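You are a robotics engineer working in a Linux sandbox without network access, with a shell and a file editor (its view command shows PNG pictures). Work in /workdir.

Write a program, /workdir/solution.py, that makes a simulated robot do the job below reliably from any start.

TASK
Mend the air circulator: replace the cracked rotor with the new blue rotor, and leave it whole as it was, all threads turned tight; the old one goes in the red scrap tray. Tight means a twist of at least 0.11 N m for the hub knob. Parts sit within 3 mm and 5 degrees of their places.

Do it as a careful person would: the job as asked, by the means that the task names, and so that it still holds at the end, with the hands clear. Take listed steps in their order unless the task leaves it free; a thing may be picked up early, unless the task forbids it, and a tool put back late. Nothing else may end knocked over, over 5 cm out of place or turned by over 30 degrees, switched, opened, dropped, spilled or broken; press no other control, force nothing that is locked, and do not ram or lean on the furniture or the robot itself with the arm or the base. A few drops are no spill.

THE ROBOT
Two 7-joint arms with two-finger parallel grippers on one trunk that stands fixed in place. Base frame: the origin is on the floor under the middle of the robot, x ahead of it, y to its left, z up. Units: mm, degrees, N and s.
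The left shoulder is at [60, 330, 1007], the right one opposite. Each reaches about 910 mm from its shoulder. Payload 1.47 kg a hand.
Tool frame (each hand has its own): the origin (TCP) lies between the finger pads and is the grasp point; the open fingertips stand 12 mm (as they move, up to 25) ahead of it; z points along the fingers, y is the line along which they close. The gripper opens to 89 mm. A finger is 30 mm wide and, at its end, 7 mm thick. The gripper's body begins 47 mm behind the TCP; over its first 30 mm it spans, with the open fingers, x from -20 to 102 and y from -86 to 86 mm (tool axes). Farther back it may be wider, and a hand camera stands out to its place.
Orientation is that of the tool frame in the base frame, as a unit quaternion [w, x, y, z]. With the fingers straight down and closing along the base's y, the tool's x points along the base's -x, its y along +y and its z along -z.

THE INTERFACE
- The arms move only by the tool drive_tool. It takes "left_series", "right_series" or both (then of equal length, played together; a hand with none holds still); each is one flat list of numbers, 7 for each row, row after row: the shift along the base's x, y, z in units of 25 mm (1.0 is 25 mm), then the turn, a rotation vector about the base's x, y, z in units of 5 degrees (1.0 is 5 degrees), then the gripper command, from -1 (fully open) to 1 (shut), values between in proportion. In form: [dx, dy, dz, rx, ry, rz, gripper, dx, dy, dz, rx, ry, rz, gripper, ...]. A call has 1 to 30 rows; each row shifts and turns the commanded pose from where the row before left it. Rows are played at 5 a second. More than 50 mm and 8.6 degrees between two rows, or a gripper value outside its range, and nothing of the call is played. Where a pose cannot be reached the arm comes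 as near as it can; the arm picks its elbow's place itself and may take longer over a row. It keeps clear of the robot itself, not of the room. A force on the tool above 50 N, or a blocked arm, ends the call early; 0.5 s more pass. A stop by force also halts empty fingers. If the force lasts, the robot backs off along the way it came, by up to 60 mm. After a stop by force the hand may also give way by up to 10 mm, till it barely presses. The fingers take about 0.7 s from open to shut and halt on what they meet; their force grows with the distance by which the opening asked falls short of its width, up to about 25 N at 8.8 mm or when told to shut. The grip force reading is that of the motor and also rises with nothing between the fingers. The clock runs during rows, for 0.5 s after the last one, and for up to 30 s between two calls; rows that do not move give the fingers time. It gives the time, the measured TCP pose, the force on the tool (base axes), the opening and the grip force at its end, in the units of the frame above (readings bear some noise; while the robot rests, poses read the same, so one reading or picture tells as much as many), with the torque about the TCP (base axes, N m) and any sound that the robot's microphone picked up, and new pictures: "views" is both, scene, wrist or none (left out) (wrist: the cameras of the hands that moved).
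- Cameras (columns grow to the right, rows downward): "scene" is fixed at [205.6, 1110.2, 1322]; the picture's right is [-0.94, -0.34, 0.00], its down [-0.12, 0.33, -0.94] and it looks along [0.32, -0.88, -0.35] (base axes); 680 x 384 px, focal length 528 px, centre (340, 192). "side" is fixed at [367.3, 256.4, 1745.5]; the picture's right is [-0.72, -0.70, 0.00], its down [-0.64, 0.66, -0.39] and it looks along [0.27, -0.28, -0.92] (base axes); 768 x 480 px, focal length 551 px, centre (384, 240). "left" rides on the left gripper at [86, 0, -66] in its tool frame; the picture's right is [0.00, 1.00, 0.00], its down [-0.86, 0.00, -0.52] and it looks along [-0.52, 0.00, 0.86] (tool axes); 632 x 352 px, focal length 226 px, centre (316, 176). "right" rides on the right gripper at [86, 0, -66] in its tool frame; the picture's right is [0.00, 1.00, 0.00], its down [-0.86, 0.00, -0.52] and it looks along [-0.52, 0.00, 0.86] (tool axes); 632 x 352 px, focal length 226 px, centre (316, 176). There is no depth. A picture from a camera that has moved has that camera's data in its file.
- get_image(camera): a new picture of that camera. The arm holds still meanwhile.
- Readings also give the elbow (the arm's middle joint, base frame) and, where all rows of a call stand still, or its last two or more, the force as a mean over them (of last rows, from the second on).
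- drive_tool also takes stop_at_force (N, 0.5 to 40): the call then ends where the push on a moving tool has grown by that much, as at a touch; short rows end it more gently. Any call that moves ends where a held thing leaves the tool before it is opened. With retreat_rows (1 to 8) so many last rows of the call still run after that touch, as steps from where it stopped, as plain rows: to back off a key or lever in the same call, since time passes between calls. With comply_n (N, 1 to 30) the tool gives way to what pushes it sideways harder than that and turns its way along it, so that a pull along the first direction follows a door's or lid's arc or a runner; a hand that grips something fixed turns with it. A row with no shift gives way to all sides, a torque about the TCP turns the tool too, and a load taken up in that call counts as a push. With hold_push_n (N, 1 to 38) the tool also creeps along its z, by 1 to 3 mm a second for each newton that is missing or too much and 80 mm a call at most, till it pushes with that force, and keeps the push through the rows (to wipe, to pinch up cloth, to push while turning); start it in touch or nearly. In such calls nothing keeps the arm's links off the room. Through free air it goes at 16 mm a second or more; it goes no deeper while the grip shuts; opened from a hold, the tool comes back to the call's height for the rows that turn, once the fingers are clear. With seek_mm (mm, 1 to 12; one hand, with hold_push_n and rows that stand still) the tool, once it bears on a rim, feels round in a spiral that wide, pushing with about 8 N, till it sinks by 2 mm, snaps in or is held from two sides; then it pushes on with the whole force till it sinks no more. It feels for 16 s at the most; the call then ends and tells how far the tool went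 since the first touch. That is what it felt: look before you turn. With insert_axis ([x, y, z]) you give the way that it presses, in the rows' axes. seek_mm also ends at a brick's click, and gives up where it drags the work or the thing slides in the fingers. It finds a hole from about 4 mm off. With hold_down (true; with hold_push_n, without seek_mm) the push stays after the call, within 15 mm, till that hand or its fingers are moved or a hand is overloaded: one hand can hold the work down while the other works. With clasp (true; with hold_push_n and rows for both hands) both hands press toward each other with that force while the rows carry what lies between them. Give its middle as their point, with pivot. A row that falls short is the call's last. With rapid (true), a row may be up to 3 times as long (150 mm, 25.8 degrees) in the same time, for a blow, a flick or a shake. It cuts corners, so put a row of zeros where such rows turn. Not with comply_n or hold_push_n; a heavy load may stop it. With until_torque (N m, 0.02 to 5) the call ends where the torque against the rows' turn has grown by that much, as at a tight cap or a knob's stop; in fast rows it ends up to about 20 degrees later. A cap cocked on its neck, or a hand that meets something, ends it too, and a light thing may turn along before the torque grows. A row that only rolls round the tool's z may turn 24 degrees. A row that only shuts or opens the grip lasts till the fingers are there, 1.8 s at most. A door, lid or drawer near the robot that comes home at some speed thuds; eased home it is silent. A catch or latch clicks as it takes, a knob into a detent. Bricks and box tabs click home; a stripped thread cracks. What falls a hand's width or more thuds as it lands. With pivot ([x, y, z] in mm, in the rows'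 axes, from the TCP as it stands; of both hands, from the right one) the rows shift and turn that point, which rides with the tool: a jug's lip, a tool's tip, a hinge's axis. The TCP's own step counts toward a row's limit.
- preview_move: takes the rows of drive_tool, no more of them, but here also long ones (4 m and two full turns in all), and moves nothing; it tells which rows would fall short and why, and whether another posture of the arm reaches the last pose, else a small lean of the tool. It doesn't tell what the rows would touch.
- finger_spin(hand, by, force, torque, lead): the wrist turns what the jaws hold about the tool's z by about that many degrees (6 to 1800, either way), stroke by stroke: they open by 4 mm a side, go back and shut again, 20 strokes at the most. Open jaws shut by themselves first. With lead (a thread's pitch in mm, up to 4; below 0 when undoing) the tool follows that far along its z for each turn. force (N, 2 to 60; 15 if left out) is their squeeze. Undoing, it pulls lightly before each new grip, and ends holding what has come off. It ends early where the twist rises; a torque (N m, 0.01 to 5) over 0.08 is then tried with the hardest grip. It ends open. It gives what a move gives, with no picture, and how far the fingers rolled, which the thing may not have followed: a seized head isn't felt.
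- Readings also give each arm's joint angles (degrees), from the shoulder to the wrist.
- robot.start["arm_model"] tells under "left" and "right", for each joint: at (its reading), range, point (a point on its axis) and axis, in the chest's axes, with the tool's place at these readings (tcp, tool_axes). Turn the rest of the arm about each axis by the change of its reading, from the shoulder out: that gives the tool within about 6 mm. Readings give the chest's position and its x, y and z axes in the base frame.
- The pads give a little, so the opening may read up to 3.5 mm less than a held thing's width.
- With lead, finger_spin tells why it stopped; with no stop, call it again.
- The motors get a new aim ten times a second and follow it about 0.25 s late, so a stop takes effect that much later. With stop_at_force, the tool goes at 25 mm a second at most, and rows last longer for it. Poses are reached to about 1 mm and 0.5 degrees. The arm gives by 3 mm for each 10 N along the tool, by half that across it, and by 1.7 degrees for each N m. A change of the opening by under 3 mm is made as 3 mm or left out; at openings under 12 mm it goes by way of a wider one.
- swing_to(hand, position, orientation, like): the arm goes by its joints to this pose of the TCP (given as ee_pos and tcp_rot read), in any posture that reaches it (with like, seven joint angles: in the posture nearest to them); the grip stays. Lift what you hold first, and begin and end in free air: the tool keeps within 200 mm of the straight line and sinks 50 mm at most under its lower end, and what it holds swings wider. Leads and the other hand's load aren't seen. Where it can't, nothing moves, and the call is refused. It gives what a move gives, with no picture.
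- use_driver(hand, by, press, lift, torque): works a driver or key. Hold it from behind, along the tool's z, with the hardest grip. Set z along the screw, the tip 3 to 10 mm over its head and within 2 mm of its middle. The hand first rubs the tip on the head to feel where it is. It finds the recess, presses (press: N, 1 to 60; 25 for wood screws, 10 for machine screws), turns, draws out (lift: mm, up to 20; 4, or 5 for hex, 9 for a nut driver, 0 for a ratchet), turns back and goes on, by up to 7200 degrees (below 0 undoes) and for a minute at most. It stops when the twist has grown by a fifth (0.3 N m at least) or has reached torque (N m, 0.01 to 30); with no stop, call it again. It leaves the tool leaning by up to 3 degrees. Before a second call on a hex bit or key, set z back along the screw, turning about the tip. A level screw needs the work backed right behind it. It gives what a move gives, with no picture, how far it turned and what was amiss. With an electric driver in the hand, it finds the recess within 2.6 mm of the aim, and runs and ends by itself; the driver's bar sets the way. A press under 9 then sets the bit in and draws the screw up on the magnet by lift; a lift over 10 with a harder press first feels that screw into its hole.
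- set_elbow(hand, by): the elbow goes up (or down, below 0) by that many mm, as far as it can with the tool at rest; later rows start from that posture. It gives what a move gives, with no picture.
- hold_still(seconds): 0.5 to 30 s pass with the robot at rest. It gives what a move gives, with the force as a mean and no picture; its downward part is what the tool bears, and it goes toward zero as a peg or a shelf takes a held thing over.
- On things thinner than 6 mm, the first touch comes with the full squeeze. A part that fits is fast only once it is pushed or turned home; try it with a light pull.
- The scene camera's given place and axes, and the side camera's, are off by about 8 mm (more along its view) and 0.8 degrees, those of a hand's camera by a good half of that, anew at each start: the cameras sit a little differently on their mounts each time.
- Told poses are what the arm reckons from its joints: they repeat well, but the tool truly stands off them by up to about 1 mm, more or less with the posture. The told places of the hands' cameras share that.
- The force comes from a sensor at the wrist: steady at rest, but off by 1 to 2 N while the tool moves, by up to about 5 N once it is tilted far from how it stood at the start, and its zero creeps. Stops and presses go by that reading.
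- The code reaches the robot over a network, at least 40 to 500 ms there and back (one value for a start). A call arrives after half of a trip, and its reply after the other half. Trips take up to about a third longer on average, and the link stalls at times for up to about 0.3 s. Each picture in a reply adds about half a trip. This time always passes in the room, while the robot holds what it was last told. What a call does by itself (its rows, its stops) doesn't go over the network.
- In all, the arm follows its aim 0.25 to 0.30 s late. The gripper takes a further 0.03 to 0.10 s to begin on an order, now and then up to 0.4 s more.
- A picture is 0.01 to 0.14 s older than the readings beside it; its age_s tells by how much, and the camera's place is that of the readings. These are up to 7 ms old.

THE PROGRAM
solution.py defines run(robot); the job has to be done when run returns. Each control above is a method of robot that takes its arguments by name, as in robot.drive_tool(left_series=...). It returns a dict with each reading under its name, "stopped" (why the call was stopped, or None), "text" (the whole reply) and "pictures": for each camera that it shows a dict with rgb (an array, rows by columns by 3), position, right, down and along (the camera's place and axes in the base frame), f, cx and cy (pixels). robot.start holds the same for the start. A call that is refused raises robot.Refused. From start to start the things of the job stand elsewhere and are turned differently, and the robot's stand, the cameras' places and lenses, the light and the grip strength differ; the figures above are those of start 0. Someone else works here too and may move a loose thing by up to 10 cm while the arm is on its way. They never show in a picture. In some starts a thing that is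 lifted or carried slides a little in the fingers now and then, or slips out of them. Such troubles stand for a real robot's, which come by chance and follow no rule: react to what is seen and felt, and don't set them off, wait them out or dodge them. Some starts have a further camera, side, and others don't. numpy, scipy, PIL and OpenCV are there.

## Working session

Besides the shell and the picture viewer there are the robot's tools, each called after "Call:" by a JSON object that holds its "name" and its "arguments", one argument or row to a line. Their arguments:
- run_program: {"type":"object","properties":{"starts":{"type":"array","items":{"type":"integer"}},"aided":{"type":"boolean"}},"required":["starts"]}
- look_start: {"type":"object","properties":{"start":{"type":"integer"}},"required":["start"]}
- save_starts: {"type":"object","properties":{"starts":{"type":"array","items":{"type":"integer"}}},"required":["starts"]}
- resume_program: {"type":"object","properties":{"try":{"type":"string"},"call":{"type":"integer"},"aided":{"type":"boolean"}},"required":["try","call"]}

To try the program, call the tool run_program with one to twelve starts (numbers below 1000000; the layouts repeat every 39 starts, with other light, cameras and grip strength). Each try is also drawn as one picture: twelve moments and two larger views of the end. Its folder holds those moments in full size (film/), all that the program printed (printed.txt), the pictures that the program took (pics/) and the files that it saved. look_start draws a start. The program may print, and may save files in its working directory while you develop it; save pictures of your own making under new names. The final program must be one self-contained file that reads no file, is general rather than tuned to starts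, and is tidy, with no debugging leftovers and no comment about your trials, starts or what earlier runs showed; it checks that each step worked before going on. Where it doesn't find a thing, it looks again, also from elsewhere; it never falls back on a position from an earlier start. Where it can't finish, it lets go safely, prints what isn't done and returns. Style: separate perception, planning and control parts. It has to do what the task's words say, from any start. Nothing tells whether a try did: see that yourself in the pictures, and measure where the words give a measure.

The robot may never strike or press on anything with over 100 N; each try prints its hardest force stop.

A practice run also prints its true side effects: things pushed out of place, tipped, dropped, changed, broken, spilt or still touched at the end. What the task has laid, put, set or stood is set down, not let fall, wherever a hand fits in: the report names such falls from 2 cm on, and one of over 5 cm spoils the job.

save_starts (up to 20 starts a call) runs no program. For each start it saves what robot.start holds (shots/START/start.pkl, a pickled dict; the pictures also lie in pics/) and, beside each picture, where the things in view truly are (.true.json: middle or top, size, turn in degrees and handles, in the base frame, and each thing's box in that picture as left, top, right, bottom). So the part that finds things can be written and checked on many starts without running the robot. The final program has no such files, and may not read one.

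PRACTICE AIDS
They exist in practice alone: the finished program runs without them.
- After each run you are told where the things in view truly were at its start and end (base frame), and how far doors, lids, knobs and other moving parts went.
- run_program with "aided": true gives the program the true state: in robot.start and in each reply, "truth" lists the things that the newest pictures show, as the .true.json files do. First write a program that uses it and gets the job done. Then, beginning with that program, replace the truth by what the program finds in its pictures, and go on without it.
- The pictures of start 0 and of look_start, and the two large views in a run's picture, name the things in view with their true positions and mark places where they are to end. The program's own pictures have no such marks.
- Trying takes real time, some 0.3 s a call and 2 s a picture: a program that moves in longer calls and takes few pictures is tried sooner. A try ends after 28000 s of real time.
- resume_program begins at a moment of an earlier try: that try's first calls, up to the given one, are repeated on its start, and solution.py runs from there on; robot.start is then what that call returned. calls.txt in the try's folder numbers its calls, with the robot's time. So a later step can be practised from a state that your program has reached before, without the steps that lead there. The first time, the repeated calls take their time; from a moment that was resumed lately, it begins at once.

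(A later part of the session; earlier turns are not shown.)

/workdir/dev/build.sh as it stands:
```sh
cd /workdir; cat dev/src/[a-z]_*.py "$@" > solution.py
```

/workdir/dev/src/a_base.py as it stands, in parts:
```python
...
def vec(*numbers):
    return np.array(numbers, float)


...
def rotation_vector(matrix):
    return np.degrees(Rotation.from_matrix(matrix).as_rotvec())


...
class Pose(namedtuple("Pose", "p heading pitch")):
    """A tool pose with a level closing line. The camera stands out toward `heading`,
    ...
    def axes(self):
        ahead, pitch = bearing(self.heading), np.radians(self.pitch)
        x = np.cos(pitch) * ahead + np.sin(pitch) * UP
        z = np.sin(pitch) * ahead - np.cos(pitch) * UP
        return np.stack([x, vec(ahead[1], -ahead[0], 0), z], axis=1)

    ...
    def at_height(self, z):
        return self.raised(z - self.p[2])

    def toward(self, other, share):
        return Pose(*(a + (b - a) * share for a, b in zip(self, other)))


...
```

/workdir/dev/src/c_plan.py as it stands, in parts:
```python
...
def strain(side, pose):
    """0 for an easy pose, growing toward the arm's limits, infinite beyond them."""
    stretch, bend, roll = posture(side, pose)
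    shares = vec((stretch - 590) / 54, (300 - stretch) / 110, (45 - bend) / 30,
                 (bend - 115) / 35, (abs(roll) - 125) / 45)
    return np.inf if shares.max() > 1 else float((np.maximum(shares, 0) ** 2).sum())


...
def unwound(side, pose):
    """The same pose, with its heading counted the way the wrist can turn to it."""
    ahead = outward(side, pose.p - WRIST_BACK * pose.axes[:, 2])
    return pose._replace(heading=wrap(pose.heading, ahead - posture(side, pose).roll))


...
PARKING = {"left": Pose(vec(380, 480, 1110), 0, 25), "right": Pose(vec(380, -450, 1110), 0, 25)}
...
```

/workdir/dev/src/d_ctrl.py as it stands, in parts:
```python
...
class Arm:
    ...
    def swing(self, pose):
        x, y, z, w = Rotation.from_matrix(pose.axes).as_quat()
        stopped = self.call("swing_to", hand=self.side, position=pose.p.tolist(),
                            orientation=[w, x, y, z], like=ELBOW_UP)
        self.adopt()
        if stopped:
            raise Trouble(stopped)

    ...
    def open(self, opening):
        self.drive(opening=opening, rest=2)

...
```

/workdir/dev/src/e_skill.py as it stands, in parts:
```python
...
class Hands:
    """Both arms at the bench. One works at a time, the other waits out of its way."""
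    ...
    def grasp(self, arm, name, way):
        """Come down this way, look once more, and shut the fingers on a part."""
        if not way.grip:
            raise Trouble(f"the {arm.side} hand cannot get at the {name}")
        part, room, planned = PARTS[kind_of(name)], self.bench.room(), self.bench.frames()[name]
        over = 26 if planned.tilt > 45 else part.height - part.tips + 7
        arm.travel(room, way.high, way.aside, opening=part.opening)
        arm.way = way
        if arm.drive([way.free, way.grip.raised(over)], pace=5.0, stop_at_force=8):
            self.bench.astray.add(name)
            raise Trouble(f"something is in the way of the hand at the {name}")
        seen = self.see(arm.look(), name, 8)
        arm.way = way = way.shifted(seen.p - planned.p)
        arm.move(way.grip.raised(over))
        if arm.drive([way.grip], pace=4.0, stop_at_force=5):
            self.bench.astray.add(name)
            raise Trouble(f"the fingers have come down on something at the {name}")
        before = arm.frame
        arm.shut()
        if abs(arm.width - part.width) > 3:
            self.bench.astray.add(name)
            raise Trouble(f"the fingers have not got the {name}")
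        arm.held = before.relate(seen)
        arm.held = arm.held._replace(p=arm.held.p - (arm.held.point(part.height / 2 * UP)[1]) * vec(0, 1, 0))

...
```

Call:
{"name": "run_program", "arguments": {
  "starts": [39,45,46,47],
  "aided": true
}}

```text
start 39: the program ran to its end; ended at 846 s after 283 calls; force stops 0; side effects: none; picture: runs/025_start39/film.png
truly, at the start (base frame, mm): circulator motor middle [685.0, -179.0, 807.0], turned -93.0 degrees; new blue rotor middle [508.0, 117.0, 757.0], turned 53.0 degrees; wire guard middle [685.0, -179.0, 878.0], turned -93.0 degrees; hub knob middle [671.0, -178.0, 873.0], turned -93.0 degrees; guard peg middle [774.0, -184.0, 858.0], turned -93.0 degrees; guard peg middle [624.0, -85.0, 858.0], turned -93.0 degrees; guard peg middle [613.0, -265.0, 858.0], turned -93.0 degrees; cracked rotor middle [671.0, -178.0, 847.0], turned -93.0 degrees; scrap top [715.0, 263.0, 746.0], turned -91.0 degrees
truly, at the end (base frame, mm): circulator motor middle [684.0, -179.0, 807.0], turned -94.0 degrees; new blue rotor middle [671.0, -178.0, 847.0], turned -3.0 degrees; wire guard middle [685.0, -179.0, 878.0], turned -94.0 degrees; hub knob middle [670.0, -178.0, 873.0], turned -92.0 degrees; guard peg middle [774.0, -185.0, 858.0], turned -95.0 degrees; guard peg middle [625.0, -84.0, 858.0], turned -95.0 degrees; guard peg middle [612.0, -264.0, 858.0], turned -94.0 degrees; cracked rotor middle [716.0, 263.0, 761.0], turned 26.0 degrees; scrap top [715.0, 263.0, 746.0], turned -91.0 degrees
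The circulator is mended.

start 45: the program ran to its end; ended at 388 s after 105 calls; force stops 0; side effects: wf knob is still touched; picture: runs/025_start45/film.png
truly, at the start (base frame, mm): circulator motor middle [494.0, -146.0, 807.0], turned -43.0 degrees; new blue rotor middle [414.0, 114.0, 757.0], turned -90.0 degrees; wire guard middle [494.0, -146.0, 878.0], turned -43.0 degrees; hub knob middle [484.0, -156.0, 873.0], turned -43.0 degrees; guard peg middle [555.0, -80.0, 858.0], turned -43.0 degrees; guard peg middle [383.0, -133.0, 858.0], turned -43.0 degrees; guard peg middle [515.0, -255.0, 858.0], turned -43.0 degrees; cracked rotor middle [484.0, -156.0, 847.0], turned -43.0 degrees; scrap top [565.0, 278.0, 746.0], turned -90.0 degrees; blue job board middle [497.0, -58.0, 743.0], turned -90.0 degrees; red scrap tray middle [565.0, 278.0, 758.0], turned -90.0 degrees; circulator leaflet middle [782.0, -60.0, 863.0], turned -86.0 degrees
truly, at the end (base frame, mm): circulator motor middle [494.0, -146.0, 807.0], turned -43.0 degrees; new blue rotor middle [414.0, 114.0, 757.0], turned -90.0 degrees; wire guard middle [488.0, -382.0, 770.0], turned -43.0 degrees; hub knob middle [389.0, -449.0, 1089.0], turned -54.0 degrees; guard peg middle [363.0, -208.0, 760.0], turned 159.0 degrees; guard peg middle [363.0, -258.0, 760.0], turned 82.0 degrees; guard peg middle [364.0, -308.0, 760.0], turned 24.0 degrees; cracked rotor middle [485.0, -156.0, 847.0], turned -43.0 degrees; scrap top [565.0, 278.0, 746.0], turned -90.0 degrees
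unscrew the knob: the right hand cannot get the knob to its place
unscrew the knob: the right hand cannot get the knob to its place
unscrew the knob: the right hand cannot get the knob to its place
unscrew the knob: the right hand cannot get the knob to its place
unscrew the knob: the right hand cannot get the knob to its place
unscrew the knob: the right hand cannot get the knob to its place
Not done: unscrew the knob; take off the old rotor; fit the new rotor; screw the knob tight; fit the guard; press home the first peg; press home the second peg; press home the third peg; put the old rotor in the scrap tray

start 46: the program ran to its end; ended at 98 s after 50 calls; force stops 0; side effects: wf peg is still touched; picture: runs/025_start46/film.png
truly, at the start (base frame, mm): circulator motor middle [370.0, -202.0, 807.0], turned -133.0 degrees; new blue rotor middle [266.0, 163.0, 757.0], turned 1.0 degrees; wire guard middle [370.0, -202.0, 878.0], turned -133.0 degrees; hub knob middle [360.0, -193.0, 873.0], turned -133.0 degrees; guard peg middle [436.0, -264.0, 858.0], turned -133.0 degrees; guard peg middle [383.0, -91.0, 858.0], turned -133.0 degrees; guard peg middle [260.0, -223.0, 858.0], turned -133.0 degrees; cracked rotor middle [360.0, -193.0, 847.0], turned -133.0 degrees; scrap top [454.0, 298.0, 746.0], turned -90.0 degrees; circulator leaflet middle [672.0, -130.0, 863.0], turned -87.0 degrees; blue job board middle [381.0, -36.0, 743.0], turned -90.0 degrees
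truly, at the end (base frame, mm): circulator motor middle [370.0, -202.0, 807.0], turned -133.0 degrees; new blue rotor middle [266.0, 163.0, 757.0], turned 1.0 degrees; wire guard middle [370.0, -202.0, 878.0], turned -133.0 degrees; hub knob middle [360.0, -193.0, 873.0], turned -133.0 degrees; guard peg middle [436.0, -264.0, 858.0], turned -133.0 degrees; guard peg middle [383.0, -91.0, 858.0], turned -133.0 degrees; guard peg middle [395.0, -450.0, 1087.0], turned -142.0 degrees; cracked rotor middle [360.0, -193.0, 847.0], turned -133.0 degrees; scrap top [454.0, 298.0, 746.0], turned -90.0 degrees; red scrap tray middle [454.0, 298.0, 758.0], turned -90.0 degrees
take out the third peg: the right arm does not get to its pose
take out the third peg: the right arm does not get to its pose
take out the third peg: the right arm does not get to its pose
take out the third peg: the right arm does not get to its pose
take out the third peg: the right arm does not get to its pose
take out the third peg: the right arm does not get to its pose
Not done: take out the third peg; take out the second peg; take out the first peg; take off the guard; unscrew the knob; take off the old rotor; fit the new rotor; screw the knob tight; fit the guard; press home the first peg; press home the second peg; press home the third peg; put the old rotor in the scrap tray

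start 47: the program ran to its end; ended at 394 s after 111 calls; force stops 0; side effects: none; picture: runs/025_start47/film.png
truly, at the start (base frame, mm): circulator motor middle [705.0, -54.0, 807.0], turned -111.0 degrees; new blue rotor middle [618.0, 162.0, 757.0], turned -90.0 degrees; wire guard middle [705.0, -54.0, 878.0], turned -111.0 degrees; hub knob middle [692.0, -49.0, 873.0], turned -111.0 degrees; guard peg middle [790.0, -87.0, 858.0], turned -111.0 degrees; guard peg middle [676.0, 54.0, 858.0], turned -111.0 degrees; guard peg middle [612.0, -115.0, 858.0], turned -111.0 degrees; cracked rotor middle [692.0, -49.0, 847.0], turned -111.0 degrees; scrap top [770.0, 325.0, 746.0], turned -90.0 degrees
truly, at the end (base frame, mm): circulator motor middle [705.0, -54.0, 807.0], turned -111.0 degrees; new blue rotor middle [618.0, 162.0, 757.0], turned -90.0 degrees; wire guard middle [720.0, -298.0, 770.0], turned -111.0 degrees; hub knob middle [614.0, -192.0, 753.0], turned 149.0 degrees; guard peg middle [565.0, -259.0, 760.0], turned 99.0 degrees; guard peg middle [565.0, -159.0, 760.0], turned -99.0 degrees; guard peg middle [565.0, -210.0, 760.0], turned -130.0 degrees; cracked rotor middle [693.0, -50.0, 847.0], turned -111.0 degrees; scrap top [770.0, 325.0, 746.0], turned -90.0 degrees
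take off the old rotor: there is no room for the old rotor
take off the old rotor: there is no room for the old rotor
take off the old rotor: there is no room for the old rotor
take off the old rotor: there is no room for the old rotor
take off the old rotor: there is no room for the old rotor
take off the old rotor: there is no room for the old rotor
Not done: take off the old rotor; fit the new rotor; screw the knob tight; fit the guard; press home the first peg; press home the second peg; press home the third peg; put the old rotor in the scrap tray
```

View /workdir/runs/025_start39/film.png

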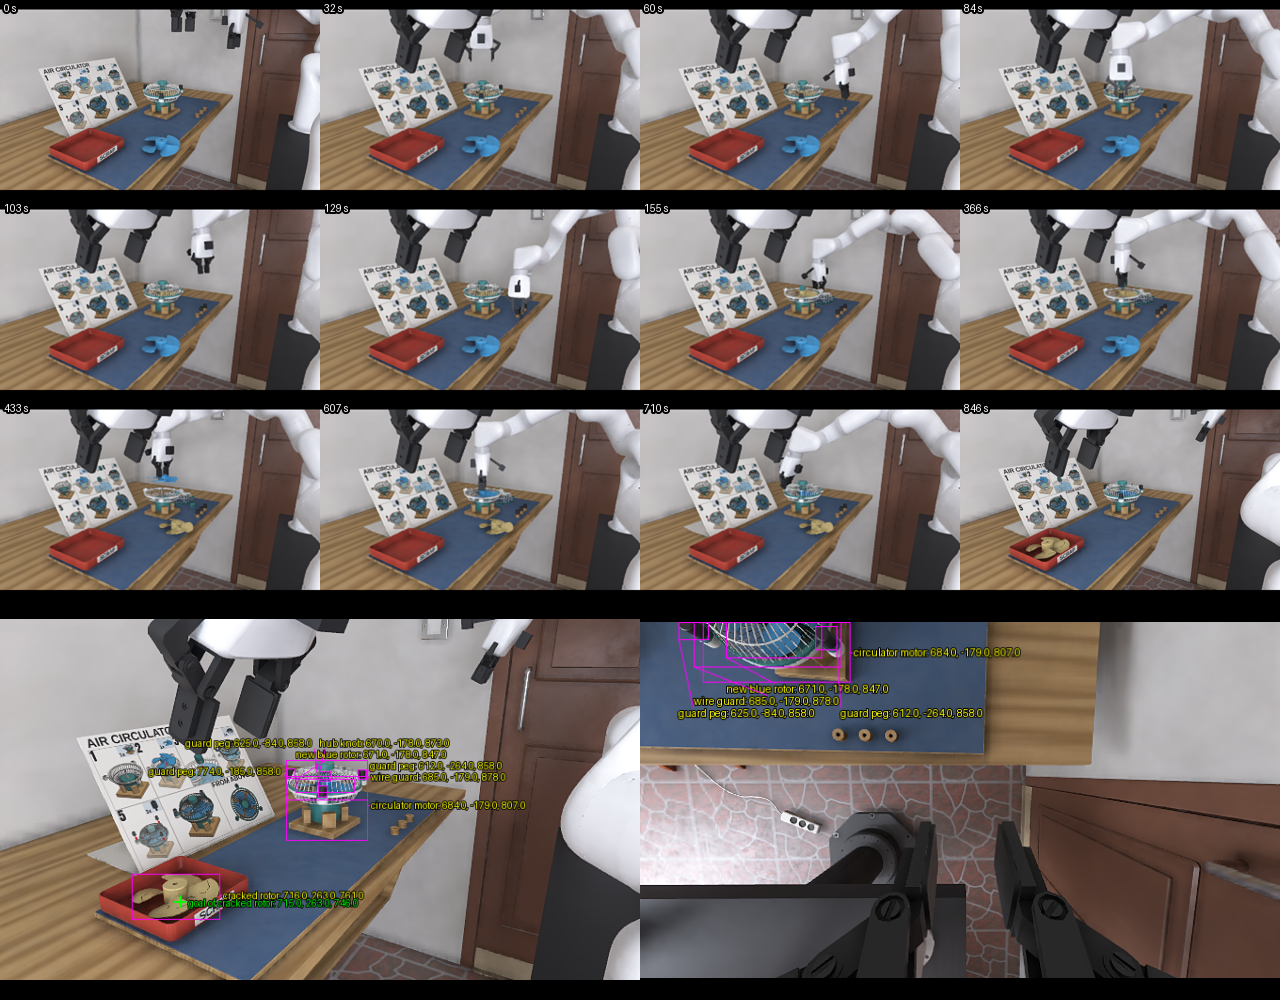

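```bash
cd /workdir; sed -n '/come off its/,$p' runs/025_start39/log.txt | grep -v 'LOOK\|travel<\|back_out' | sed 's/drive<//; s/stop_at_force/saf/' | cut -c1-215
```

```text
 366.0 r spin<unscrew_knob<st<attempt {'by': -1800, 'force': 25, 'lead': -1.5} [670.8, -178.0, 906.2] [186.0, -0.0] F [-0.0, -0.0, 0.0] w 27.3 ['fingers rolled: -720.0', 'strokes: 5', 'stopped: it has come off its t
 367.7 r lift<unscrew_knob<st {'saf': 16} [670.9, -177.4, 930.4] [186.0, -0.0] F [-0.0, 0.0, 0.0] w 27.3 
 378.8    fit knob fit_held<see_held 0.38/15 moved [0.1, 0.7, -0.0] 0.3 err [0.4, 1.1, 1.7] tilt 0.3/1
 380.2 r move<set_down<set_aside  [573.2, -334.5, 795.9] [-75.0, 0.0] F [-0.0, -0.0, 1.0] w 27.3 
 382.7 r lower<set_down<set_aside {'saf': 3.0} [573.6, -334.5, 773.3] [-75.0, 0.0] F [-0.0, -0.0, 1.0] w 27.3 ['stopped in row 9 (right hand): TOUCH']
 384.1 r open<let_go<set_down  [573.6, -334.5, 773.3] [-75.0, 0.0] F [-0.0, 0.0, 1.0] w 43.2 
 385.0 r move<let_go<set_down  [573.2, -333.9, 798.4] [-75.0, 0.0] F [-0.0, 0.0, 1.0] w 43.2 
 385.0    fit knob see<set_down 0.64/43 moved [0.6, -1.0, -0.3] 13.1 err [-0.1, 0.1, -0.1] tilt 0.0/0
 385.0 ===== take off the old rotor
 394.3 r grasp<take<take_for {'saf': 8} [670.4, -177.0, 892.9] [15.0, -0.0] F [-0.0, 0.0, 1.0] w 58.5 
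 394.3    fit motor see<grasp 0.76/198 moved [-0.1, 0.1, 0.7] 0.0 err [0.2, 1.3, 0.9] yaw -0.2 tilt 0.0/0
 394.3    fit old rotor see<grasp 0.46/238 moved [0.4, 0.1, 0.3] 0.3 err [-0.4, 1.4, 0.5] yaw 0.0 tilt 0.0/0
 395.6 r move<grasp<take  [670.5, -176.9, 893.4] [15.0, -0.0] F [-0.0, 0.0, 1.0] w 58.5 
 397.3 r grasp<take<take_for {'saf': 5} [670.8, -176.9, 877.0] [15.0, -0.0] F [-0.0, 0.0, 1.0] w 58.5 
 398.8 r shut<grasp<take  [670.7, -177.0, 876.9] [15.0, -0.0] F [-0.0, 0.0, 0.0] w 41.1 
 401.6 r lift<take<take_for {'saf': 16} [670.3, -177.1, 926.2] [15.0, -0.0] F [-0.0, 0.0, -0.0] w 41.1 
 405.4    fit old rotor fit_held<see_held 0.60/298 moved [0.0, 0.2, 0.3] 0.7 err [0.4, 1.3, -0.0] yaw 0.2 tilt 0.3/0
 406.8 r move<set_down<set_aside  [531.8, -48.6, 803.1] [29.0, 0.0] F [-0.0, 0.0, -0.0] w 41.1 
 409.1 r lower<set_down<set_aside {'saf': 3.0} [531.9, -48.4, 786.7] [29.0, 0.0] F [-0.0, 0.0, 1.0] w 41.1 ['stopped in row 8 (right hand): TOUCH']
 410.5 r open<let_go<set_down  [531.8, -48.4, 786.7] [29.0, 0.0] F [-0.0, 0.0, 1.0] w 58.5 
 412.4 r move<let_go<set_down  [532.0, -48.6, 811.8] [29.0, 0.0] F [-1.0, 0.0, 0.0] w 58.5 
 412.4    fit old rotor see<set_down 0.63/314 moved [-0.4, 0.3, 0.1] 0.2 err [-0.4, 1.1, 0.3] yaw -0.4 tilt 0.0/0
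 412.4 ===== fit the new rotor
 420.2 r grasp<take<take_for {'saf': 8} [507.4, 118.0, 804.2] [45.0, -0.0] F [-0.0, -0.0, 1.0] w 58.5 
 420.2    fit new rotor see<grasp 0.64/332 moved [0.4, 0.4, -0.9] 0.5 err [-0.3, 1.3, 0.0] yaw -0.0 tilt 0.0/0
 421.6 r move<grasp<take  [508.1, 118.4, 804.5] [45.0, 0.0] F [-0.0, -0.0, 1.0] w 58.5 
 423.3 r grasp<take<take_for {'saf': 5} [508.2, 118.3, 788.2] [45.0, -0.0] F [-0.0, -0.0, 0.0] w 58.5 
 424.9 r shut<grasp<take  [508.4, 118.2, 788.4] [45.0, -0.0] F [-1.0, -0.0, 1.0] w 41.7 
 427.1 r lift<take<take_for {'saf': 16} [507.9, 118.4, 802.4] [45.0, 0.0] F [-0.0, 0.0, 0.0] w 41.7 
 433.7    fit new rotor fit_held<see_held 0.53/256 moved [-1.0, 0.8, -0.1] 0.2 err [-0.4, 0.7, 0.2] yaw -0.0 tilt 0.3/0
 433.7    fit motor see<line_up 0.80/90 moved [-0.0, -0.2, 0.4] 0.9 err [0.1, 1.3, 0.6] yaw 0.7 tilt 0.0/0
 435.9 r move<hover<line_up  [671.5, -177.7, 927.8] [-12.0, 0.0] F [-1.0, 0.0, 0.0] w 41.7 
 436.8 r move<hover<line_up  [671.6, -177.8, 926.5] [-12.0, 0.0] F [-1.0, 0.0, 0.0] w 41.7 
 437.7 r move<insert<fit_rotor  [671.8, -177.6, 924.1] [-12.0, 0.0] F [-0.0, -0.0, 0.0] w 41.7 
 443.5 r insert<fit_rotor<st {'saf': 4} [671.8, -177.7, 878.1] [-12.0, 0.0] F [-0.0, -0.0, 1.0] w 41.7 ['stopped in row 25 (right hand): TOUCH']
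 444.8 r open<let_go<fit_rotor  [671.8, -177.7, 878.1] [-12.0, 0.0] F [-0.0, 0.0, 0.0] w 57.6 
 446.5 r move<let_go<fit_rotor  [670.6, -178.0, 903.5] [-12.0, 0.0] F [-0.0, 0.0, 1.0] w 57.6 
 446.5    fit motor see<fit_rotor 0.77/182 moved [-0.0, -0.0, 0.4] 0.1 err [0.1, 1.3, 0.6] yaw 0.6 tilt 0.0/0
 446.5    fit new rotor see<fit_rotor 0.58/289 moved [0.5, -0.0, -0.2] 0.2 err [-0.4, 1.0, 0.1] yaw -0.7 tilt 0.4/0
 446.5 ===== screw the knob tight
 455.4 r grasp<take<take_for {'saf': 8} [573.4, -334.9, 795.4] [-75.0, 0.0] F [-0.0, 0.0, 1.0] w 43.5 
 455.4    fit knob see<grasp 0.62/43 moved [0.0, 0.1, -0.3] 15.4 err [-0.1, 0.2, -0.1] tilt 0.0/0
 456.7 r move<grasp<take  [573.5, -334.9, 795.5] [-75.0, 0.0] F [-0.0, 0.0, 1.0] w 43.5 
 458.6 r grasp<take<take_for {'saf': 5} [573.7, -335.0, 771.3] [-75.0, 0.0] F [-0.0, 0.0, 1.0] w 43.5 
 460.1 r shut<grasp<take  [573.8, -335.0, 771.1] [-75.0, 0.0] F [-1.0, 0.0, 1.0] w 27.3 
 461.9 r lift<take<take_for {'saf': 16} [573.3, -335.1, 796.1] [-75.0, 0.0] F [-0.0, 0.0, 0.0] w 27.3 
 467.4    fit knob fit_held<see_held 0.34/14 moved [-1.2, -0.0, 0.0] 0.4 err [-1.1, 0.4, -0.5] tilt 0.7/1
 467.4    fit motor see<line_up 0.76/180 moved [0.1, 0.2, 0.4] 0.8 err [0.2, 1.3, 0.6] yaw -0.2 tilt 0.0/0
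 468.8 r move<hover<line_up  [670.7, -175.9, 922.5] [14.0, 0.0] F [-1.0, 0.0, 0.0] w 27.3 
 469.7 r move<hover<line_up  [671.5, -177.0, 924.4] [14.0, 1.0] F [-0.0, 0.0, 0.0] w 27.3 
 470.7 r move<hover<line_up  [671.3, -177.0, 922.9] [14.0, 1.0] F [-0.0, 0.0, 0.0] w 27.3 
 471.6 r move<insert<screw_knob  [672.1, -176.7, 907.9] [14.0, 1.0] F [0.0, -0.0, 1.0] w 27.3 
 473.6 r insert<screw_knob<st {'saf': 4} [671.3, -176.3, 901.1] [14.0, 1.0] F [-1.0, 0.0, 1.0] w 27.3 ['stopped in row 6 (right hand): TOUCH']
 480.3 r press<insert<screw_knob {'hold_push_n': 8, 'seek_mm': 4} [670.3, -177.3, 898.2] [14.0, 1.0] F [-1.0, -0.0, 2.0] w 27.3 ['the right tool went since the first touch: [-1.1, -0.9, -2.7]', 'stopped in row 8 (ri
 545.4 r spin<screw_knob<st<attempt {'by': 1800, 'force': 25, 'lead': 1.5, 'torque': 0.22} [670.3, -177.3, 894.1] [203.0, -0.0] F [-0.0, 0.0, 1.0] w 41.1 ['fingers rolled: 1070.0', 'strokes: 7']
 607.2 r spin<screw_knob<st<attempt {'by': 1800, 'force': 25, 'lead': 1.5, 'torque': 0.22} [671.4, -177.0, 891.4] [202.0, -1.0] F [-0.0, 0.0, 0.0] w 41.1 ['fingers rolled: 900.0', 'strokes: 6']
 640.2 r spin<screw_knob<st<attempt {'by': 1800, 'force': 25, 'lead': 1.5, 'torque': 0.22} [670.4, -177.3, 890.7] [2.0, 0.0] F [-0.0, 0.0, 1.0] w 40.8 ['fingers rolled: 183.0', 'strokes: 4', 'stopped: the twist at t
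 641.7 ===== fit the guard
 643.1    fit motor see<fit_guard 0.75/234 moved [-0.2, 0.0, 0.6] 0.0 err [-0.1, 1.3, 0.8] yaw -0.2 tilt 0.0/0
 649.8 r grasp<take<take_for {'saf': 8} [699.0, -417.6, 827.9] [-64.0, 0.0] F [-0.0, 0.0, 1.0] w 61.5 
 649.8    fit guard see<grasp 0.57/234 moved [-0.0, -0.3, 0.4] 0.0 err [0.6, 1.1, 0.6] yaw 0.3 tilt 0.0/0
 651.1 r move<grasp<take  [699.1, -417.8, 828.2] [-64.0, 0.0] F [-0.0, 0.0, 1.0] w 61.5 
 652.8 r grasp<take<take_for {'saf': 5} [699.0, -418.1, 811.2] [-64.0, 0.0] F [-0.0, 1.0, 1.0] w 61.5 
 654.6 r shut<grasp<take  [699.1, -418.2, 811.2] [-64.0, 0.0] F [-1.0, 0.0, 1.0] w 45.6 
 656.2 r lift<take<take_for {'saf': 16} [698.7, -418.0, 828.2] [-64.0, 0.0] F [-1.0, 0.0, -1.0] w 45.6 
 660.8    fit guard fit_held<see_held 0.49/194 moved [-0.0, 0.2, 1.4] 1.0 err [0.8, 0.9, -0.1] yaw 0.5 tilt 1.2/0
 662.1 r move<hover<line_up  [669.7, -175.4, 962.0] [-64.0, 1.0] F [-0.0, 0.0, 0.0] w 45.6 
 663.1 r move<hover<line_up  [669.7, -176.2, 958.0] [-64.0, 1.0] F [-1.0, 0.0, -1.0] w 45.6 
 664.0 r move<hover<line_up  [669.1, -175.4, 959.7] [-65.0, 1.0] F [-0.0, 0.0, -1.0] w 45.6 
 665.0 r move<insert<fit_guard  [668.7, -176.1, 926.7] [-65.0, 1.0] F [-1.0, 0.0, -1.0] w 45.6 
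 666.0 r move<insert<fit_guard  [670.2, -175.6, 927.9] [-64.0, 1.0] F [-0.0, 1.0, -1.0] w 45.6 
 668.2 r insert<fit_guard<st {'saf': 4} [670.0, -176.4, 919.0] [-64.0, 1.0] F [-1.0, 0.0, 2.0] w 45.6 ['stopped in row 7 (right hand): TOUCH']
 670.5 r press<insert<fit_guard {'hold_push_n': 8, 'comply_n': 2} [670.2, -176.3, 918.9] [-64.0, 1.0] F [-2.0, 0.0, 5.0] w 45.6 
 672.3 r open<let_go<fit_guard  [670.2, -176.4, 918.9] [-64.0, 2.0] F [-0.0, 0.0, 0.0] w 62.1 
 673.4 r move<let_go<fit_guard  [669.8, -176.3, 940.4] [-64.0, 2.0] F [-1.0, 0.0, 1.0] w 62.1 
 674.3 r move<let_go<fit_guard  [669.1, -175.8, 944.4] [-64.0, 1.0] F [-0.0, 0.0, 1.0] w 62.1 
 674.3    fit fan see<fit_guard 0.59/235 moved [0.7, 0.1, 0.1] 0.1 err [0.6, 1.4, 0.3] yaw -0.1 tilt 0.0/0
 674.3 ===== press home the first peg
 684.4 r grasp<take<take_for {'saf': 8} [501.8, -221.8, 807.1] [105.0, 20.0] F [-0.0, 1.0, 0.0] w 30.9 
 684.4    fit peg see<grasp 0.78/36 moved [-0.3, -0.1, 0.4] 3.6 err [0.0, 0.5, 0.1] tilt 0.0/0
 685.8 r move<grasp<take  [501.9, -221.9, 807.4] [105.0, 20.0] F [-0.0, 1.0, 0.0] w 30.9 
 687.7 r grasp<take<take_for {'saf': 5} [501.8, -222.2, 787.0] [105.0, 20.0] F [-0.0, 1.0, 0.0] w 30.9 
 689.2 r shut<grasp<take  [501.8, -222.2, 787.0] [105.0, 20.0] F [-0.0, 1.0, -0.0] w 18.9 
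 691.0 r lift<take<take_for {'saf': 16} [501.8, -222.1, 807.6] [105.0, 20.0] F [-0.0, 1.0, -0.0] w 18.9 
 697.4    fit peg fit_held<see_held 0.52/23 moved [-1.2, 0.9, -0.3] 0.4 err [-0.5, 0.6, -1.2] tilt 0.3/0
 697.4    fit fan see<line_up 0.76/65 moved [-0.1, 0.5, 0.5] 0.4 err [0.5, 1.9, 0.7] yaw -0.5 tilt 0.0/0
 697.4    fit peg hole line_up<fit_peg 1.00/16 moved [-0.1, 0.8, 0.1] 1.2 
 699.5 r move<hover<line_up  [769.9, -183.1, 907.3] [-4.0, 19.0] F [-0.0, 0.0, 1.0] w 18.9 
 701.2 r move<hover<line_up  [770.4, -183.9, 905.3] [-5.0, 19.0] F [-0.0, 0.0, 1.0] w 18.9 
 702.1 r move<hover<line_up  [769.1, -183.3, 906.0] [-4.0, 19.0] F [-0.0, 1.0, 1.0] w 18.9 
 703.0 r move<hover<line_up  [770.3, -184.1, 907.6] [-4.0, 19.0] F [-0.0, 0.0, 1.0] w 18.9 
 704.1 r move<insert<fit_peg  [770.1, -184.3, 904.6] [-4.0, 20.0] F [-0.0, 1.0, 1.0] w 18.9 
 706.1 r insert<fit_peg<st {'saf': 4} [769.7, -184.5, 896.7] [-4.0, 20.0] F [-1.0, 0.0, 1.0] w 18.9 ['stopped in row 6 (right hand): TOUCH']
 708.4 r press<insert<fit_peg {'hold_push_n': 20, 'comply_n': 2} [769.4, -184.4, 884.8] [-4.0, 21.0] F [-5.0, -0.0, 16.0] w 18.9 ['heard: snap']
 710.1 r open<let_go<fit_peg  [769.3, -184.4, 885.0] [-4.0, 21.0] F [-0.0, 0.0, 1.0] w 30.9 
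 711.1 r move<let_go<fit_peg  [766.8, -185.1, 895.3] [-4.0, 19.0] F [-0.0, 0.0, 1.0] w 30.9 
 712.1 r move<let_go<fit_peg  [769.9, -183.9, 911.5] [-4.0, 21.0] F [-0.0, 0.0, 1.0] w 30.9 
 712.1    fit fan see<fit_peg 0.57/62 moved [-0.2, -1.1, 0.3] 0.9 err [0.3, 1.0, 0.5] yaw 0.4 tilt 0.0/0
 712.1 ===== press home the second peg
 719.7 r grasp<take<take_for {'saf': 8} [503.1, -268.2, 807.9] [-30.0, -10.0] F [-0.0, 0.0, 0.0] w 30.9 
 719.7    fit peg see<grasp 0.61/31 moved [0.5, 0.0, -0.0] 1.2 err [0.4, 1.5, -0.4] tilt 0.0/0
 721.0 r move<grasp<take  [503.2, -268.2, 808.2] [-30.0, -10.0] F [-0.0, 0.0, 0.0] w 30.9 
 722.9 r grasp<take<take_for {'saf': 5} [503.4, -268.6, 787.4] [-30.0, -10.0] F [-0.0, 0.0, 0.0] w 30.9 
 724.4 r shut<grasp<take  [503.4, -268.6, 787.4] [-30.0, -10.0] F [-0.0, 0.0, 0.0] w 18.9 
 726.1 r lift<take<take_for {'saf': 16} [503.2, -268.5, 808.5] [-30.0, -10.0] F [-0.0, 0.0, 0.0] w 18.9 
 731.4    fit peg fit_held<see_held 0.42/20 moved [-0.9, 1.1, 0.3] 2.5 err [-0.3, 1.3, -0.6] tilt 2.5/1
 731.4    fit fan see<line_up 0.62/75 moved [0.3, 0.3, 0.2] 0.7 err [0.6, 1.2, 0.4] yaw -0.2 tilt 0.0/0
 731.4    fit peg hole line_up<fit_peg 1.00/16 moved [-0.9, -0.6, 0.0] 0.3 
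 732.8 r move<hover<line_up  [626.4, -87.5, 906.6] [-58.0, -8.0] F [-0.0, -0.0, -0.0] w 18.9 
 733.7 r move<insert<fit_peg  [626.6, -86.7, 904.9] [-58.0, -7.0] F [-0.0, 0.0, 0.0] w 18.9 
 735.6 r insert<fit_peg<st {'saf': 4} [626.4, -86.5, 897.9] [-58.0, -7.0] F [-1.0, 1.0, 1.0] w 18.9 ['stopped in row 6 (right hand): TOUCH']
 739.2 r press<insert<fit_peg {'hold_push_n': 8, 'seek_mm': 4} [625.1, -86.3, 890.5] [-58.0, -8.0] F [-0.0, 1.0, 0.0] w 18.9 ['the right tool went since the first touch: [-1.3, 0.1, -7.7]', 'stopped in row 8 (right 
 741.5 r press<insert<fit_peg {'hold_push_n': 20, 'comply_n': 2} [625.8, -86.3, 884.9] [-58.0, -8.0] F [-2.0, 0.0, 19.0] w 18.9 ['heard: snap']
 743.2 r open<let_go<fit_peg  [625.9, -86.4, 884.8] [-58.0, -8.0] F [-0.0, 0.0, 1.0] w 30.3 
 744.1 r move<let_go<fit_peg  [621.8, -87.4, 895.5] [-58.0, -8.0] F [-0.0, 0.0, 0.0] w 30.3 
 745.2 r move<let_go<fit_peg  [626.1, -86.1, 912.0] [-58.0, -8.0] F [-0.0, 0.0, 1.0] w 30.3 
 745.2    fit fan see<fit_peg 0.48/78 moved [0.6, 0.4, 0.4] 0.7 err [1.2, 1.7, 0.6] yaw 0.5 tilt 0.0/0
 745.2 ===== press home the third peg
 752.7 r grasp<take<take_for {'saf': 8} [502.3, -316.8, 808.2] [0.0, -10.0] F [-0.0, 0.0, 0.0] w 30.3 
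 752.7    fit peg see<grasp 0.59/30 moved [0.2, 0.3, 0.3] 1.7 err [-0.4, 0.9, -0.1] tilt 0.0/0
 754.0 r move<grasp<take  [502.1, -316.9, 808.0] [0.0, -10.0] F [-0.0, 0.0, 0.0] w 30.3 
 755.9 r grasp<take<take_for {'saf': 5} [502.0, -316.0, 787.3] [0.0, -10.0] F [-0.0, 0.0, 0.0] w 30.3 
 757.5 r shut<grasp<take  [502.6, -316.9, 787.3] [0.0, -10.0] F [-0.0, 0.0, 1.0] w 18.9 
 759.2 r lift<take<take_for {'saf': 16} [501.9, -316.8, 808.0] [0.0, -10.0] F [-0.0, 0.0, 0.0] w 18.9 
 764.4    fit peg fit_held<see_held 0.43/20 moved [-0.7, -0.6, 0.0] 2.4 err [-0.8, 0.0, -0.8] tilt 2.4/0
 764.4    fit fan see<line_up 0.73/89 moved [0.1, 0.1, 0.1] 0.5 err [1.2, 1.7, 0.4] yaw -0.0 tilt 0.0/0
 764.4    fit peg hole line_up<fit_peg 1.00/16 moved [-0.2, 0.2, 0.0] 0.5 
 765.9 r move<hover<line_up  [614.0, -259.9, 906.0] [50.0, -8.0] F [-1.0, -0.0, 0.0] w 18.9 
 766.8 r move<hover<line_up  [615.8, -260.4, 906.8] [50.0, -7.0] F [-0.0, -0.0, 1.0] w 18.9 
 767.7 r move<insert<fit_peg  [615.4, -259.6, 905.0] [50.0, -7.0] F [-0.0, -0.0, 1.0] w 18.9 
 769.5 r insert<fit_peg<st {'saf': 4} [615.6, -260.0, 898.7] [50.0, -7.0] F [-0.0, -0.0, 1.0] w 18.9 ['stopped in row 6 (right hand): TOUCH']
 774.7 r press<insert<fit_peg {'hold_push_n': 8, 'seek_mm': 4} [614.0, -262.4, 890.7] [50.0, -8.0] F [0.0, -0.0, 1.0] w 18.9 ['the right tool went since the first touch: [-2.0, -2.3, -8.2]', 'stopped in row 8 (right
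 777.0 r press<insert<fit_peg {'hold_push_n': 20, 'comply_n': 2} [614.5, -261.7, 885.1] [50.0, -8.0] F [-3.0, 0.0, 20.0] w 18.9 ['heard: snap']
 779.2 r open<let_go<fit_peg  [614.5, -261.6, 885.1] [50.0, -8.0] F [-1.0, -0.0, 1.0] w 30.3 
 780.1 r move<let_go<fit_peg  [610.6, -262.9, 897.7] [50.0, -8.0] F [-1.0, -0.0, 0.0] w 30.3 
 781.0 r move<let_go<fit_peg  [614.5, -261.7, 911.5] [50.0, -8.0] F [-0.0, -0.0, 0.0] w 30.3 
 781.0    fit fan see<fit_peg 0.58/94 moved [0.1, -0.3, 0.7] 0.1 err [1.3, 1.4, 0.9] yaw -0.1 tilt 0.0/0
 781.0 ===== put the old rotor in the scrap tray
 813.0 CAL [0.41, 0.28, 5.7, 0.24, 0.22, 0.47] [[532.0, -48.7, 742.3]] [0.81, 0.77, 0.77, 0.78, 0.78]
 820.5 l grasp<take<take_for {'saf': 8} [532.5, -46.3, 802.9] [255.0, 8.0] F [0.0, 0.0, 2.0] w 57.9 
 820.5    fit old rotor see<grasp 0.63/326 moved [0.1, 0.2, 0.2] 0.0 err [0.1, 0.5, 0.5] yaw -0.7 tilt 0.0/0
 821.8 l move<grasp<take  [532.7, -46.2, 803.2] [255.0, 8.0] F [0.0, 0.0, 2.0] w 57.9 
 823.3 l grasp<take<take_for {'saf': 5} [533.3, -45.2, 787.4] [255.0, 8.0] F [0.0, 0.0, 2.0] w 57.9 
 825.1 l shut<grasp<take  [533.0, -45.3, 787.5] [255.0, 8.0] F [0.0, 0.0, 2.0] w 41.7 
 826.7 l lift<take<take_for {'saf': 16} [532.7, -45.4, 803.4] [255.0, 8.0] F [0.0, 0.0, 1.0] w 41.7 
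 833.7    fit old rotor fit_held<see_held 0.62/314 moved [0.5, 0.5, 0.5] 0.1 err [0.3, 0.1, 0.8] yaw -0.7 tilt 0.4/0
 833.7    fit tray see<set_down 0.86/103 moved [-8.4, -10.2, 0.1] 0.6 
 835.2 l move<set_down<scrap_rotor  [710.9, 263.7, 806.8] [0.0, 8.0] F [0.0, 0.0, 0.0] w 41.7 
 837.5 l lower<set_down<scrap_rotor {'saf': 3.0} [712.3, 262.7, 791.7] [0.0, 8.0] F [0.0, -0.0, 2.0] w 41.7 ['stopped in row 8 (left hand): TOUCH']
 838.8 l open<let_go<set_down  [712.3, 262.7, 791.7] [0.0, 8.0] F [0.0, -0.0, 1.0] w 57.9 
 839.7 l move<let_go<set_down  [710.9, 263.2, 817.1] [0.0, 8.0] F [0.0, -0.0, 1.0] w 57.9 
 839.7    fit old rotor see<set_down 0.71/348 moved [1.3, -0.5, 0.3] 0.1 err [0.3, 0.1, 0.8] yaw -0.7 tilt 0.0/0
 839.7 ===== clear the hands
```

```bash
cd /workdir; sed -n '/===== take out the third/,$p' runs/025_start46/log.txt | sed 's/drive<//; s/stop_at_force/saf/' | cut -c1-330 | head -24; grep -n -A3 'hold_push_n' runs/025_start39/calls.txt | tail -8 | cut -c1-300; tail -12 runs/025_start45/log.txt | head -5 | cut -c1-200; grep 'fit knob' runs/025_start45/log.txt
```

```text
  34.6 ===== take out the third peg
  45.1 r move<travel<grasp  [263.7, -222.2, 937.7] [17.0, -17.0] F [-0.0, 0.0, 0.0] w 30.8 
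  47.3 r grasp<take<take_out_peg {'saf': 8} [263.3, -221.5, 907.4] [17.0, -17.0] F [-0.0, 0.0, 0.0] w 30.8 
  47.3 LOOK 8 grasp<take<take_out_peg
  47.3    fit fan see<grasp 0.47/66 moved [-0.0, -0.0, -0.4] 0.0 err [-1.0, 0.2, 0.1] yaw -0.1 tilt 0.0/0
  48.8 r move<grasp<take  [263.3, -221.5, 907.6] [17.0, -17.0] F [-0.0, -0.0, 0.0] w 30.8 
  50.9 r grasp<take<take_out_peg {'saf': 5} [264.0, -221.2, 885.7] [17.0, -17.0] F [-0.0, 0.0, 0.0] w 30.8 
  52.3 r shut<grasp<take  [264.1, -221.3, 885.8] [17.0, -17.0] F [0.0, -1.0, 0.0] w 18.7 
  54.1 r lift<take<take_out_peg {'saf': 16} [263.9, -221.4, 907.0] [17.0, -17.0] F [-0.0, 0.0, 0.0] w 18.7 ['heard: pop']
  56.4 r back_out<travel<arrive  [263.9, -220.9, 970.0] [17.0, -17.0] F [-0.0, 0.0, 0.0] w 18.7 
  61.2 r move<travel<arrive  [247.6, 283.3, 969.7] [-9.0, 36.0] F [-1.0, -0.0, 0.0] w 18.7 ['right hand out of reach, approached as far as the arm can: row 20 (row 20: the arm would meet the other arm; s']
  62.3 r move<travel<arrive  [247.5, 283.2, 970.0] [-9.0, 36.0] F [-0.0, 0.0, 0.0] w 18.7 ['right hand out of reach, approached as far as the arm can: row 1 (row 1: the arm would meet the other arm; sho']
  63.3 r move<travel<arrive  [247.5, 283.2, 970.0] [-9.0, 36.0] F [-0.0, 0.0, 0.0] w 18.7 ['right hand out of reach, approached as far as the arm can: row 1 (row 1: the arm would meet the other arm; sho']
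  64.3 r move<travel<arrive  [247.5, 283.2, 970.0] [-9.0, 36.0] F [-0.0, 0.0, 0.0] w 18.7 ['right hand out of reach, approached as far as the arm can: row 1 (row 1: the arm would meet the other arm; sho']
  64.3 !!!!! the right arm does not get to its pose
  66.9 r move<travel<arrive  [248.8, 298.4, 957.2] [-9.0, 33.0] F [-0.0, 0.0, 0.0] w 18.7 ['right hand out of reach, approached as far as the arm can: row 8 (row 8: the arm would meet the other arm; sho']
  67.9 r move<travel<arrive  [248.7, 298.4, 957.1] [-9.0, 33.0] F [-0.0, 0.0, 0.0] w 18.7 ['right hand out of reach, approached as far as the arm can: row 1 (row 1: the arm would meet the other arm; sho']
  69.0 r move<travel<arrive  [248.7, 298.4, 957.1] [-9.0, 33.0] F [-0.0, 0.0, 0.0] w 18.7 ['right hand out of reach, approached as far as the arm can: row 1 (row 1: the arm would meet the other arm; sho']
  70.0 r move<travel<arrive  [248.7, 298.4, 957.1] [-9.0, 33.0] F [-0.0, 0.0, 0.0] w 18.7 ['right hand out of reach, approached as far as the arm can: row 1 (row 1: the arm would meet the other arm; sho']
  70.0 !!!!! the right arm does not get to its pose
  72.6 r move<travel<arrive  [249.1, 298.3, 957.6] [-9.0, 34.0] F [-0.0, 0.0, 0.0] w 18.7 ['right hand out of reach, approached as far as the arm can: row 8 (row 8: the arm would meet the other arm; sho']
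  73.6 r move<travel<arrive  [248.8, 298.5, 957.6] [-9.0, 33.0] F [0.0, 0.0, 0.0] w 18.7 ['right hand out of reach, approached as far as the arm can: row 1 (row 1: the arm would meet the other arm; sho']
  74.7 r move<travel<arrive  [248.8, 298.5, 957.7] [-9.0, 33.0] F [-0.0, 0.0, 0.0] w 18.7 ['right hand out of reach, approached as far as the arm can: row 1 (row 1: the arm would meet the other arm; sho']
  75.7 r move<travel<arrive  [248.9, 298.5, 957.7] [-9.0, 33.0] F [0.0, 0.0, 0.0] w 18.7 ['right hand out of reach, approached as far as the arm can: row 1 (row 1: the arm would meet the other arm; sho']
 331.2 r spin<unscrew_knob<st<attempt {'by': -1800, 'force': 25, 'lead': -1.5} [485.8, -156.7, 900.2] [174.0, 0.0] F [0.0, 0.0, 0.0] w 42.0 ['fingers rolled: -900.0', 'strokes: 6']
 377.1 r spin<unscrew_knob<st<attempt {'by': -1800, 'force': 25, 'lead': -1.5} [484.3, -156.7, 907.7] [174.0, 0.0] F [1.0, 0.0, 0.0] w 28.1 ['fingers rolled: -540.0', 'strokes: 4', 'stopped: it has co
 378.9 r drive<lift<unscrew_knob<st {'stop_at_force': 16} [484.2, -156.3, 931.9] [174.0, 0.0] F [1.0, 0.0, 0.0] w 28.1 
 378.9 !!!!! the right hand cannot get the knob to its place
 380.4 r drive<back_out<recover<attempt  [483.7, -156.2, 961.4] [174.0, 0.0] F [1.0, 0.0, 0.0] w 28.1 
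 175.8    fit knob see<grasp 0.36/23 moved [-0.6, 0.2, 0.0] 1.0 err [-0.3, -0.1, -0.3] tilt 0.0/0
```

```bash
cd /workdir; ls dev dev/* -d | tr '\n' ' '; grep -l preview_move dev/*.py; cat dev/lay.py | head -30; grep -h "out of reach" runs/025_start46/calls.txt | head -2 | cut -c1-500
```

```text
dev dev/T.pkl dev/a.png dev/b.png dev/ba.py dev/ba2.py dev/ba22.pkl dev/ba22l.pkl dev/build.sh dev/cal0r.npy dev/cal22.pkl dev/collect.py dev/crop.py dev/data.py dev/dbg.py dev/ed.py dev/exp1.py dev/exp2.py dev/geo.py dev/kin.py dev/lay.py dev/lib0.py dev/lib1.py dev/m1.png dev/m2.png dev/mont.py dev/ov.py dev/sh.py dev/snapm.py dev/src dev/summ.py dev/summ2.py dev/t1.py dev/t10.py dev/t2.py dev/t3.py dev/t4.py dev/t5.py dev/t6.py dev/t7.py dev/t8.py dev/t9.py dev/tp.py dev/tp2.py import pickle,numpy as np
T=pickle.load(open('/workdir/dev/T.pkl','rb'))
def u(a): return np.array([np.cos(np.radians(a)),np.sin(np.radians(a))])
def layout(s):
    t=T[s%39]; a=t['scrap']['yaw']+90; ex,ey=u(a),u(a+90)
    b=np.array(t['blue job board']['centre'][:2]) if 'blue job board' in t else np.array(t['scrap']['top'][:2])-70*ex-335*ey
    c=np.array(t['hub knob']['centre'][:2]); y=t['hub knob']['yaw']+90
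    return dict(board=b,byaw=a,fan=c,yaw=y,hold=[b-135*ex+k*ey for k in(-250,-200,-150)],lugs=[c+104*u(y+k) for k in(0,120,240)],new=np.array(t['new blue rotor']['centre'][:2]),tray=np.array(t['scrap']['top'][:2]))
if __name__=='__main__':
  S=np.array([60,-330])
  for s in range(39):
    l=layout(s); n=np.linalg.norm
    print(s,l['board'].round(),'fanrel',(l['fan']-l['board']).round(),int(l['yaw']),'hold-fan',[int(n(h-l['fan'])) for h in l['hold']],'hold-lug',[int(min(n(h-g) for g in l['lugs'])) for h in l['hold']],'reach far',int(n(l['lugs'][0]-S)),'new',int(n(l['new']-S)),'hold',int(n(l['hold'][0]-S)))
```

```bash
cd /workdir; cat > dev/exp3.py <<'E'


def run(robot):
    import pickle
    H=Hands(robot)
    for s,a in H.arms.items(): a.swing(PARKING[s])
    rng=np.random.default_rng(int(abs(robot.start['right_ee_pos'][0])*10+abs(robot.start['left_ee_pos'][1])*100))
    out=[]
    for side in ['right']*3+['left']:
        a=H.arms[side]; sg=1 if side=='right' else -1
        a.swing(Pose(vec(450,-200*sg,1000),0,0))
        n=0
        while n<90:
            p=Pose(vec(rng.uniform(200,560),sg*rng.uniform(-480,330),rng.choice([770,880,970])),rng.uniform(-180,180),rng.choice([0,0,0,15,-17,-30,-42,20,60]))
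            if strain(side,p)==np.inf: continue
            p=unwound(side,p); n+=1
            mid=Pose(vec(*p.p[:2],1000),p.heading,0); half=a.pose.toward(mid,.5)
            rows=[]; f=a.frame
            for q in (half,mid,p) if p.pitch<40 else (half,mid.at_height(900),p):
                rows+=[*(q.p-f.p)/25,*rotation_vector(q.axes@f.axes.T)/5,-1]; f=q.frame
            r=robot.preview_move(**{side+'_series':[float(x) for x in rows]})
            out.append((side,tuple(p),r['text']))
        a.swing(PARKING[side])
    pickle.dump(out,open('prev.pkl','wb'))
E
sh dev/build.sh dev/exp3.py
```

```text
(no output)
```

Call:
{"name": "run_program", "arguments": {
  "starts": [0,7,8],
  "aided": true
}}

```text
start 0: the program ran to its end; ended at 99 s after 370 calls; force stops 0; side effects: none; picture: runs/026_start0/film.png
truly, at the start (base frame, mm): circulator motor middle [685.0, -179.0, 807.0], turned -93.0 degrees; new blue rotor middle [508.0, 117.0, 757.0], turned 53.0 degrees; wire guard middle [685.0, -179.0, 878.0], turned -93.0 degrees; hub knob middle [671.0, -178.0, 873.0], turned -93.0 degrees; guard peg middle [774.0, -184.0, 858.0], turned -93.0 degrees; guard peg middle [624.0, -85.0, 858.0], turned -93.0 degrees; guard peg middle [613.0, -265.0, 858.0], turned -93.0 degrees; cracked rotor middle [671.0, -178.0, 847.0], turned -93.0 degrees; scrap top [715.0, 263.0, 746.0], turned -91.0 degrees
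truly, at the end (base frame, mm): circulator motor middle [685.0, -179.0, 807.0], turned -93.0 degrees; new blue rotor middle [508.0, 117.0, 757.0], turned 53.0 degrees; wire guard middle [685.0, -179.0, 878.0], turned -93.0 degrees; hub knob middle [671.0, -178.0, 873.0], turned -93.0 degrees; guard peg middle [774.0, -184.0, 858.0], turned -93.0 degrees; guard peg middle [624.0, -85.0, 858.0], turned -93.0 degrees; guard peg middle [613.0, -265.0, 858.0], turned -93.0 degrees; cracked rotor middle [671.0, -178.0, 847.0], turned -93.0 degrees; scrap top [715.0, 263.0, 746.0], turned -91.0 degrees

start 7: the program ran to its end; ended at 61 s after 370 calls; force stops 0; side effects: none; picture: runs/026_start7/film.png
truly, at the start (base frame, mm): circulator motor middle [370.0, -202.0, 807.0], turned -133.0 degrees; new blue rotor middle [266.0, 163.0, 757.0], turned 1.0 degrees; wire guard middle [370.0, -202.0, 878.0], turned -133.0 degrees; hub knob middle [360.0, -192.0, 873.0], turned -133.0 degrees; guard peg middle [436.0, -263.0, 858.0], turned -133.0 degrees; guard peg middle [383.0, -91.0, 858.0], turned -133.0 degrees; guard peg middle [260.0, -223.0, 858.0], turned -133.0 degrees; cracked rotor middle [360.0, -192.0, 847.0], turned -133.0 degrees; scrap top [454.0, 298.0, 746.0], turned -90.0 degrees; blue job board middle [381.0, -36.0, 743.0], turned -90.0 degrees; circulator leaflet middle [672.0, -130.0, 863.0], turned -87.0 degrees; red scrap tray middle [454.0, 298.0, 758.0], turned -90.0 degrees
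truly, at the end (base frame, mm): circulator motor middle [370.0, -202.0, 807.0], turned -133.0 degrees; new blue rotor middle [266.0, 163.0, 757.0], turned 1.0 degrees; wire guard middle [370.0, -202.0, 878.0], turned -133.0 degrees; hub knob middle [360.0, -192.0, 873.0], turned -133.0 degrees; guard peg middle [436.0, -263.0, 858.0], turned -133.0 degrees; guard peg middle [383.0, -91.0, 858.0], turned -133.0 degrees; guard peg middle [260.0, -223.0, 858.0], turned -133.0 degrees; cracked rotor middle [360.0, -192.0, 847.0], turned -133.0 degrees; scrap top [454.0, 298.0, 746.0], turned -90.0 degrees; red scrap tray middle [454.0, 298.0, 758.0], turned -90.0 degrees

start 8: the program ran to its end; ended at 100 s after 370 calls; force stops 0; side effects: none; picture: runs/026_start8/film.png
truly, at the start (base frame, mm): circulator motor middle [705.0, -54.0, 807.0], turned -111.0 degrees; new blue rotor middle [618.0, 162.0, 757.0], turned -90.0 degrees; wire guard middle [705.0, -54.0, 878.0], turned -111.0 degrees; hub knob middle [692.0, -49.0, 873.0], turned -111.0 degrees; guard peg middle [790.0, -87.0, 858.0], turned -111.0 degrees; guard peg middle [676.0, 54.0, 858.0], turned -111.0 degrees; guard peg middle [612.0, -115.0, 858.0], turned -111.0 degrees; cracked rotor middle [692.0, -49.0, 847.0], turned -111.0 degrees; scrap top [770.0, 325.0, 746.0], turned -90.0 degrees
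truly, at the end (base frame, mm): circulator motor middle [705.0, -54.0, 807.0], turned -111.0 degrees; new blue rotor middle [618.0, 162.0, 757.0], turned -90.0 degrees; wire guard middle [705.0, -54.0, 878.0], turned -111.0 degrees; hub knob middle [692.0, -49.0, 873.0], turned -111.0 degrees; guard peg middle [790.0, -87.0, 858.0], turned -111.0 degrees; guard peg middle [676.0, 54.0, 858.0], turned -111.0 degrees; guard peg middle [612.0, -115.0, 858.0], turned -111.0 degrees; cracked rotor middle [692.0, -49.0, 847.0], turned -111.0 degrees; scrap top [770.0, 325.0, 746.0], turned -90.0 degrees
```

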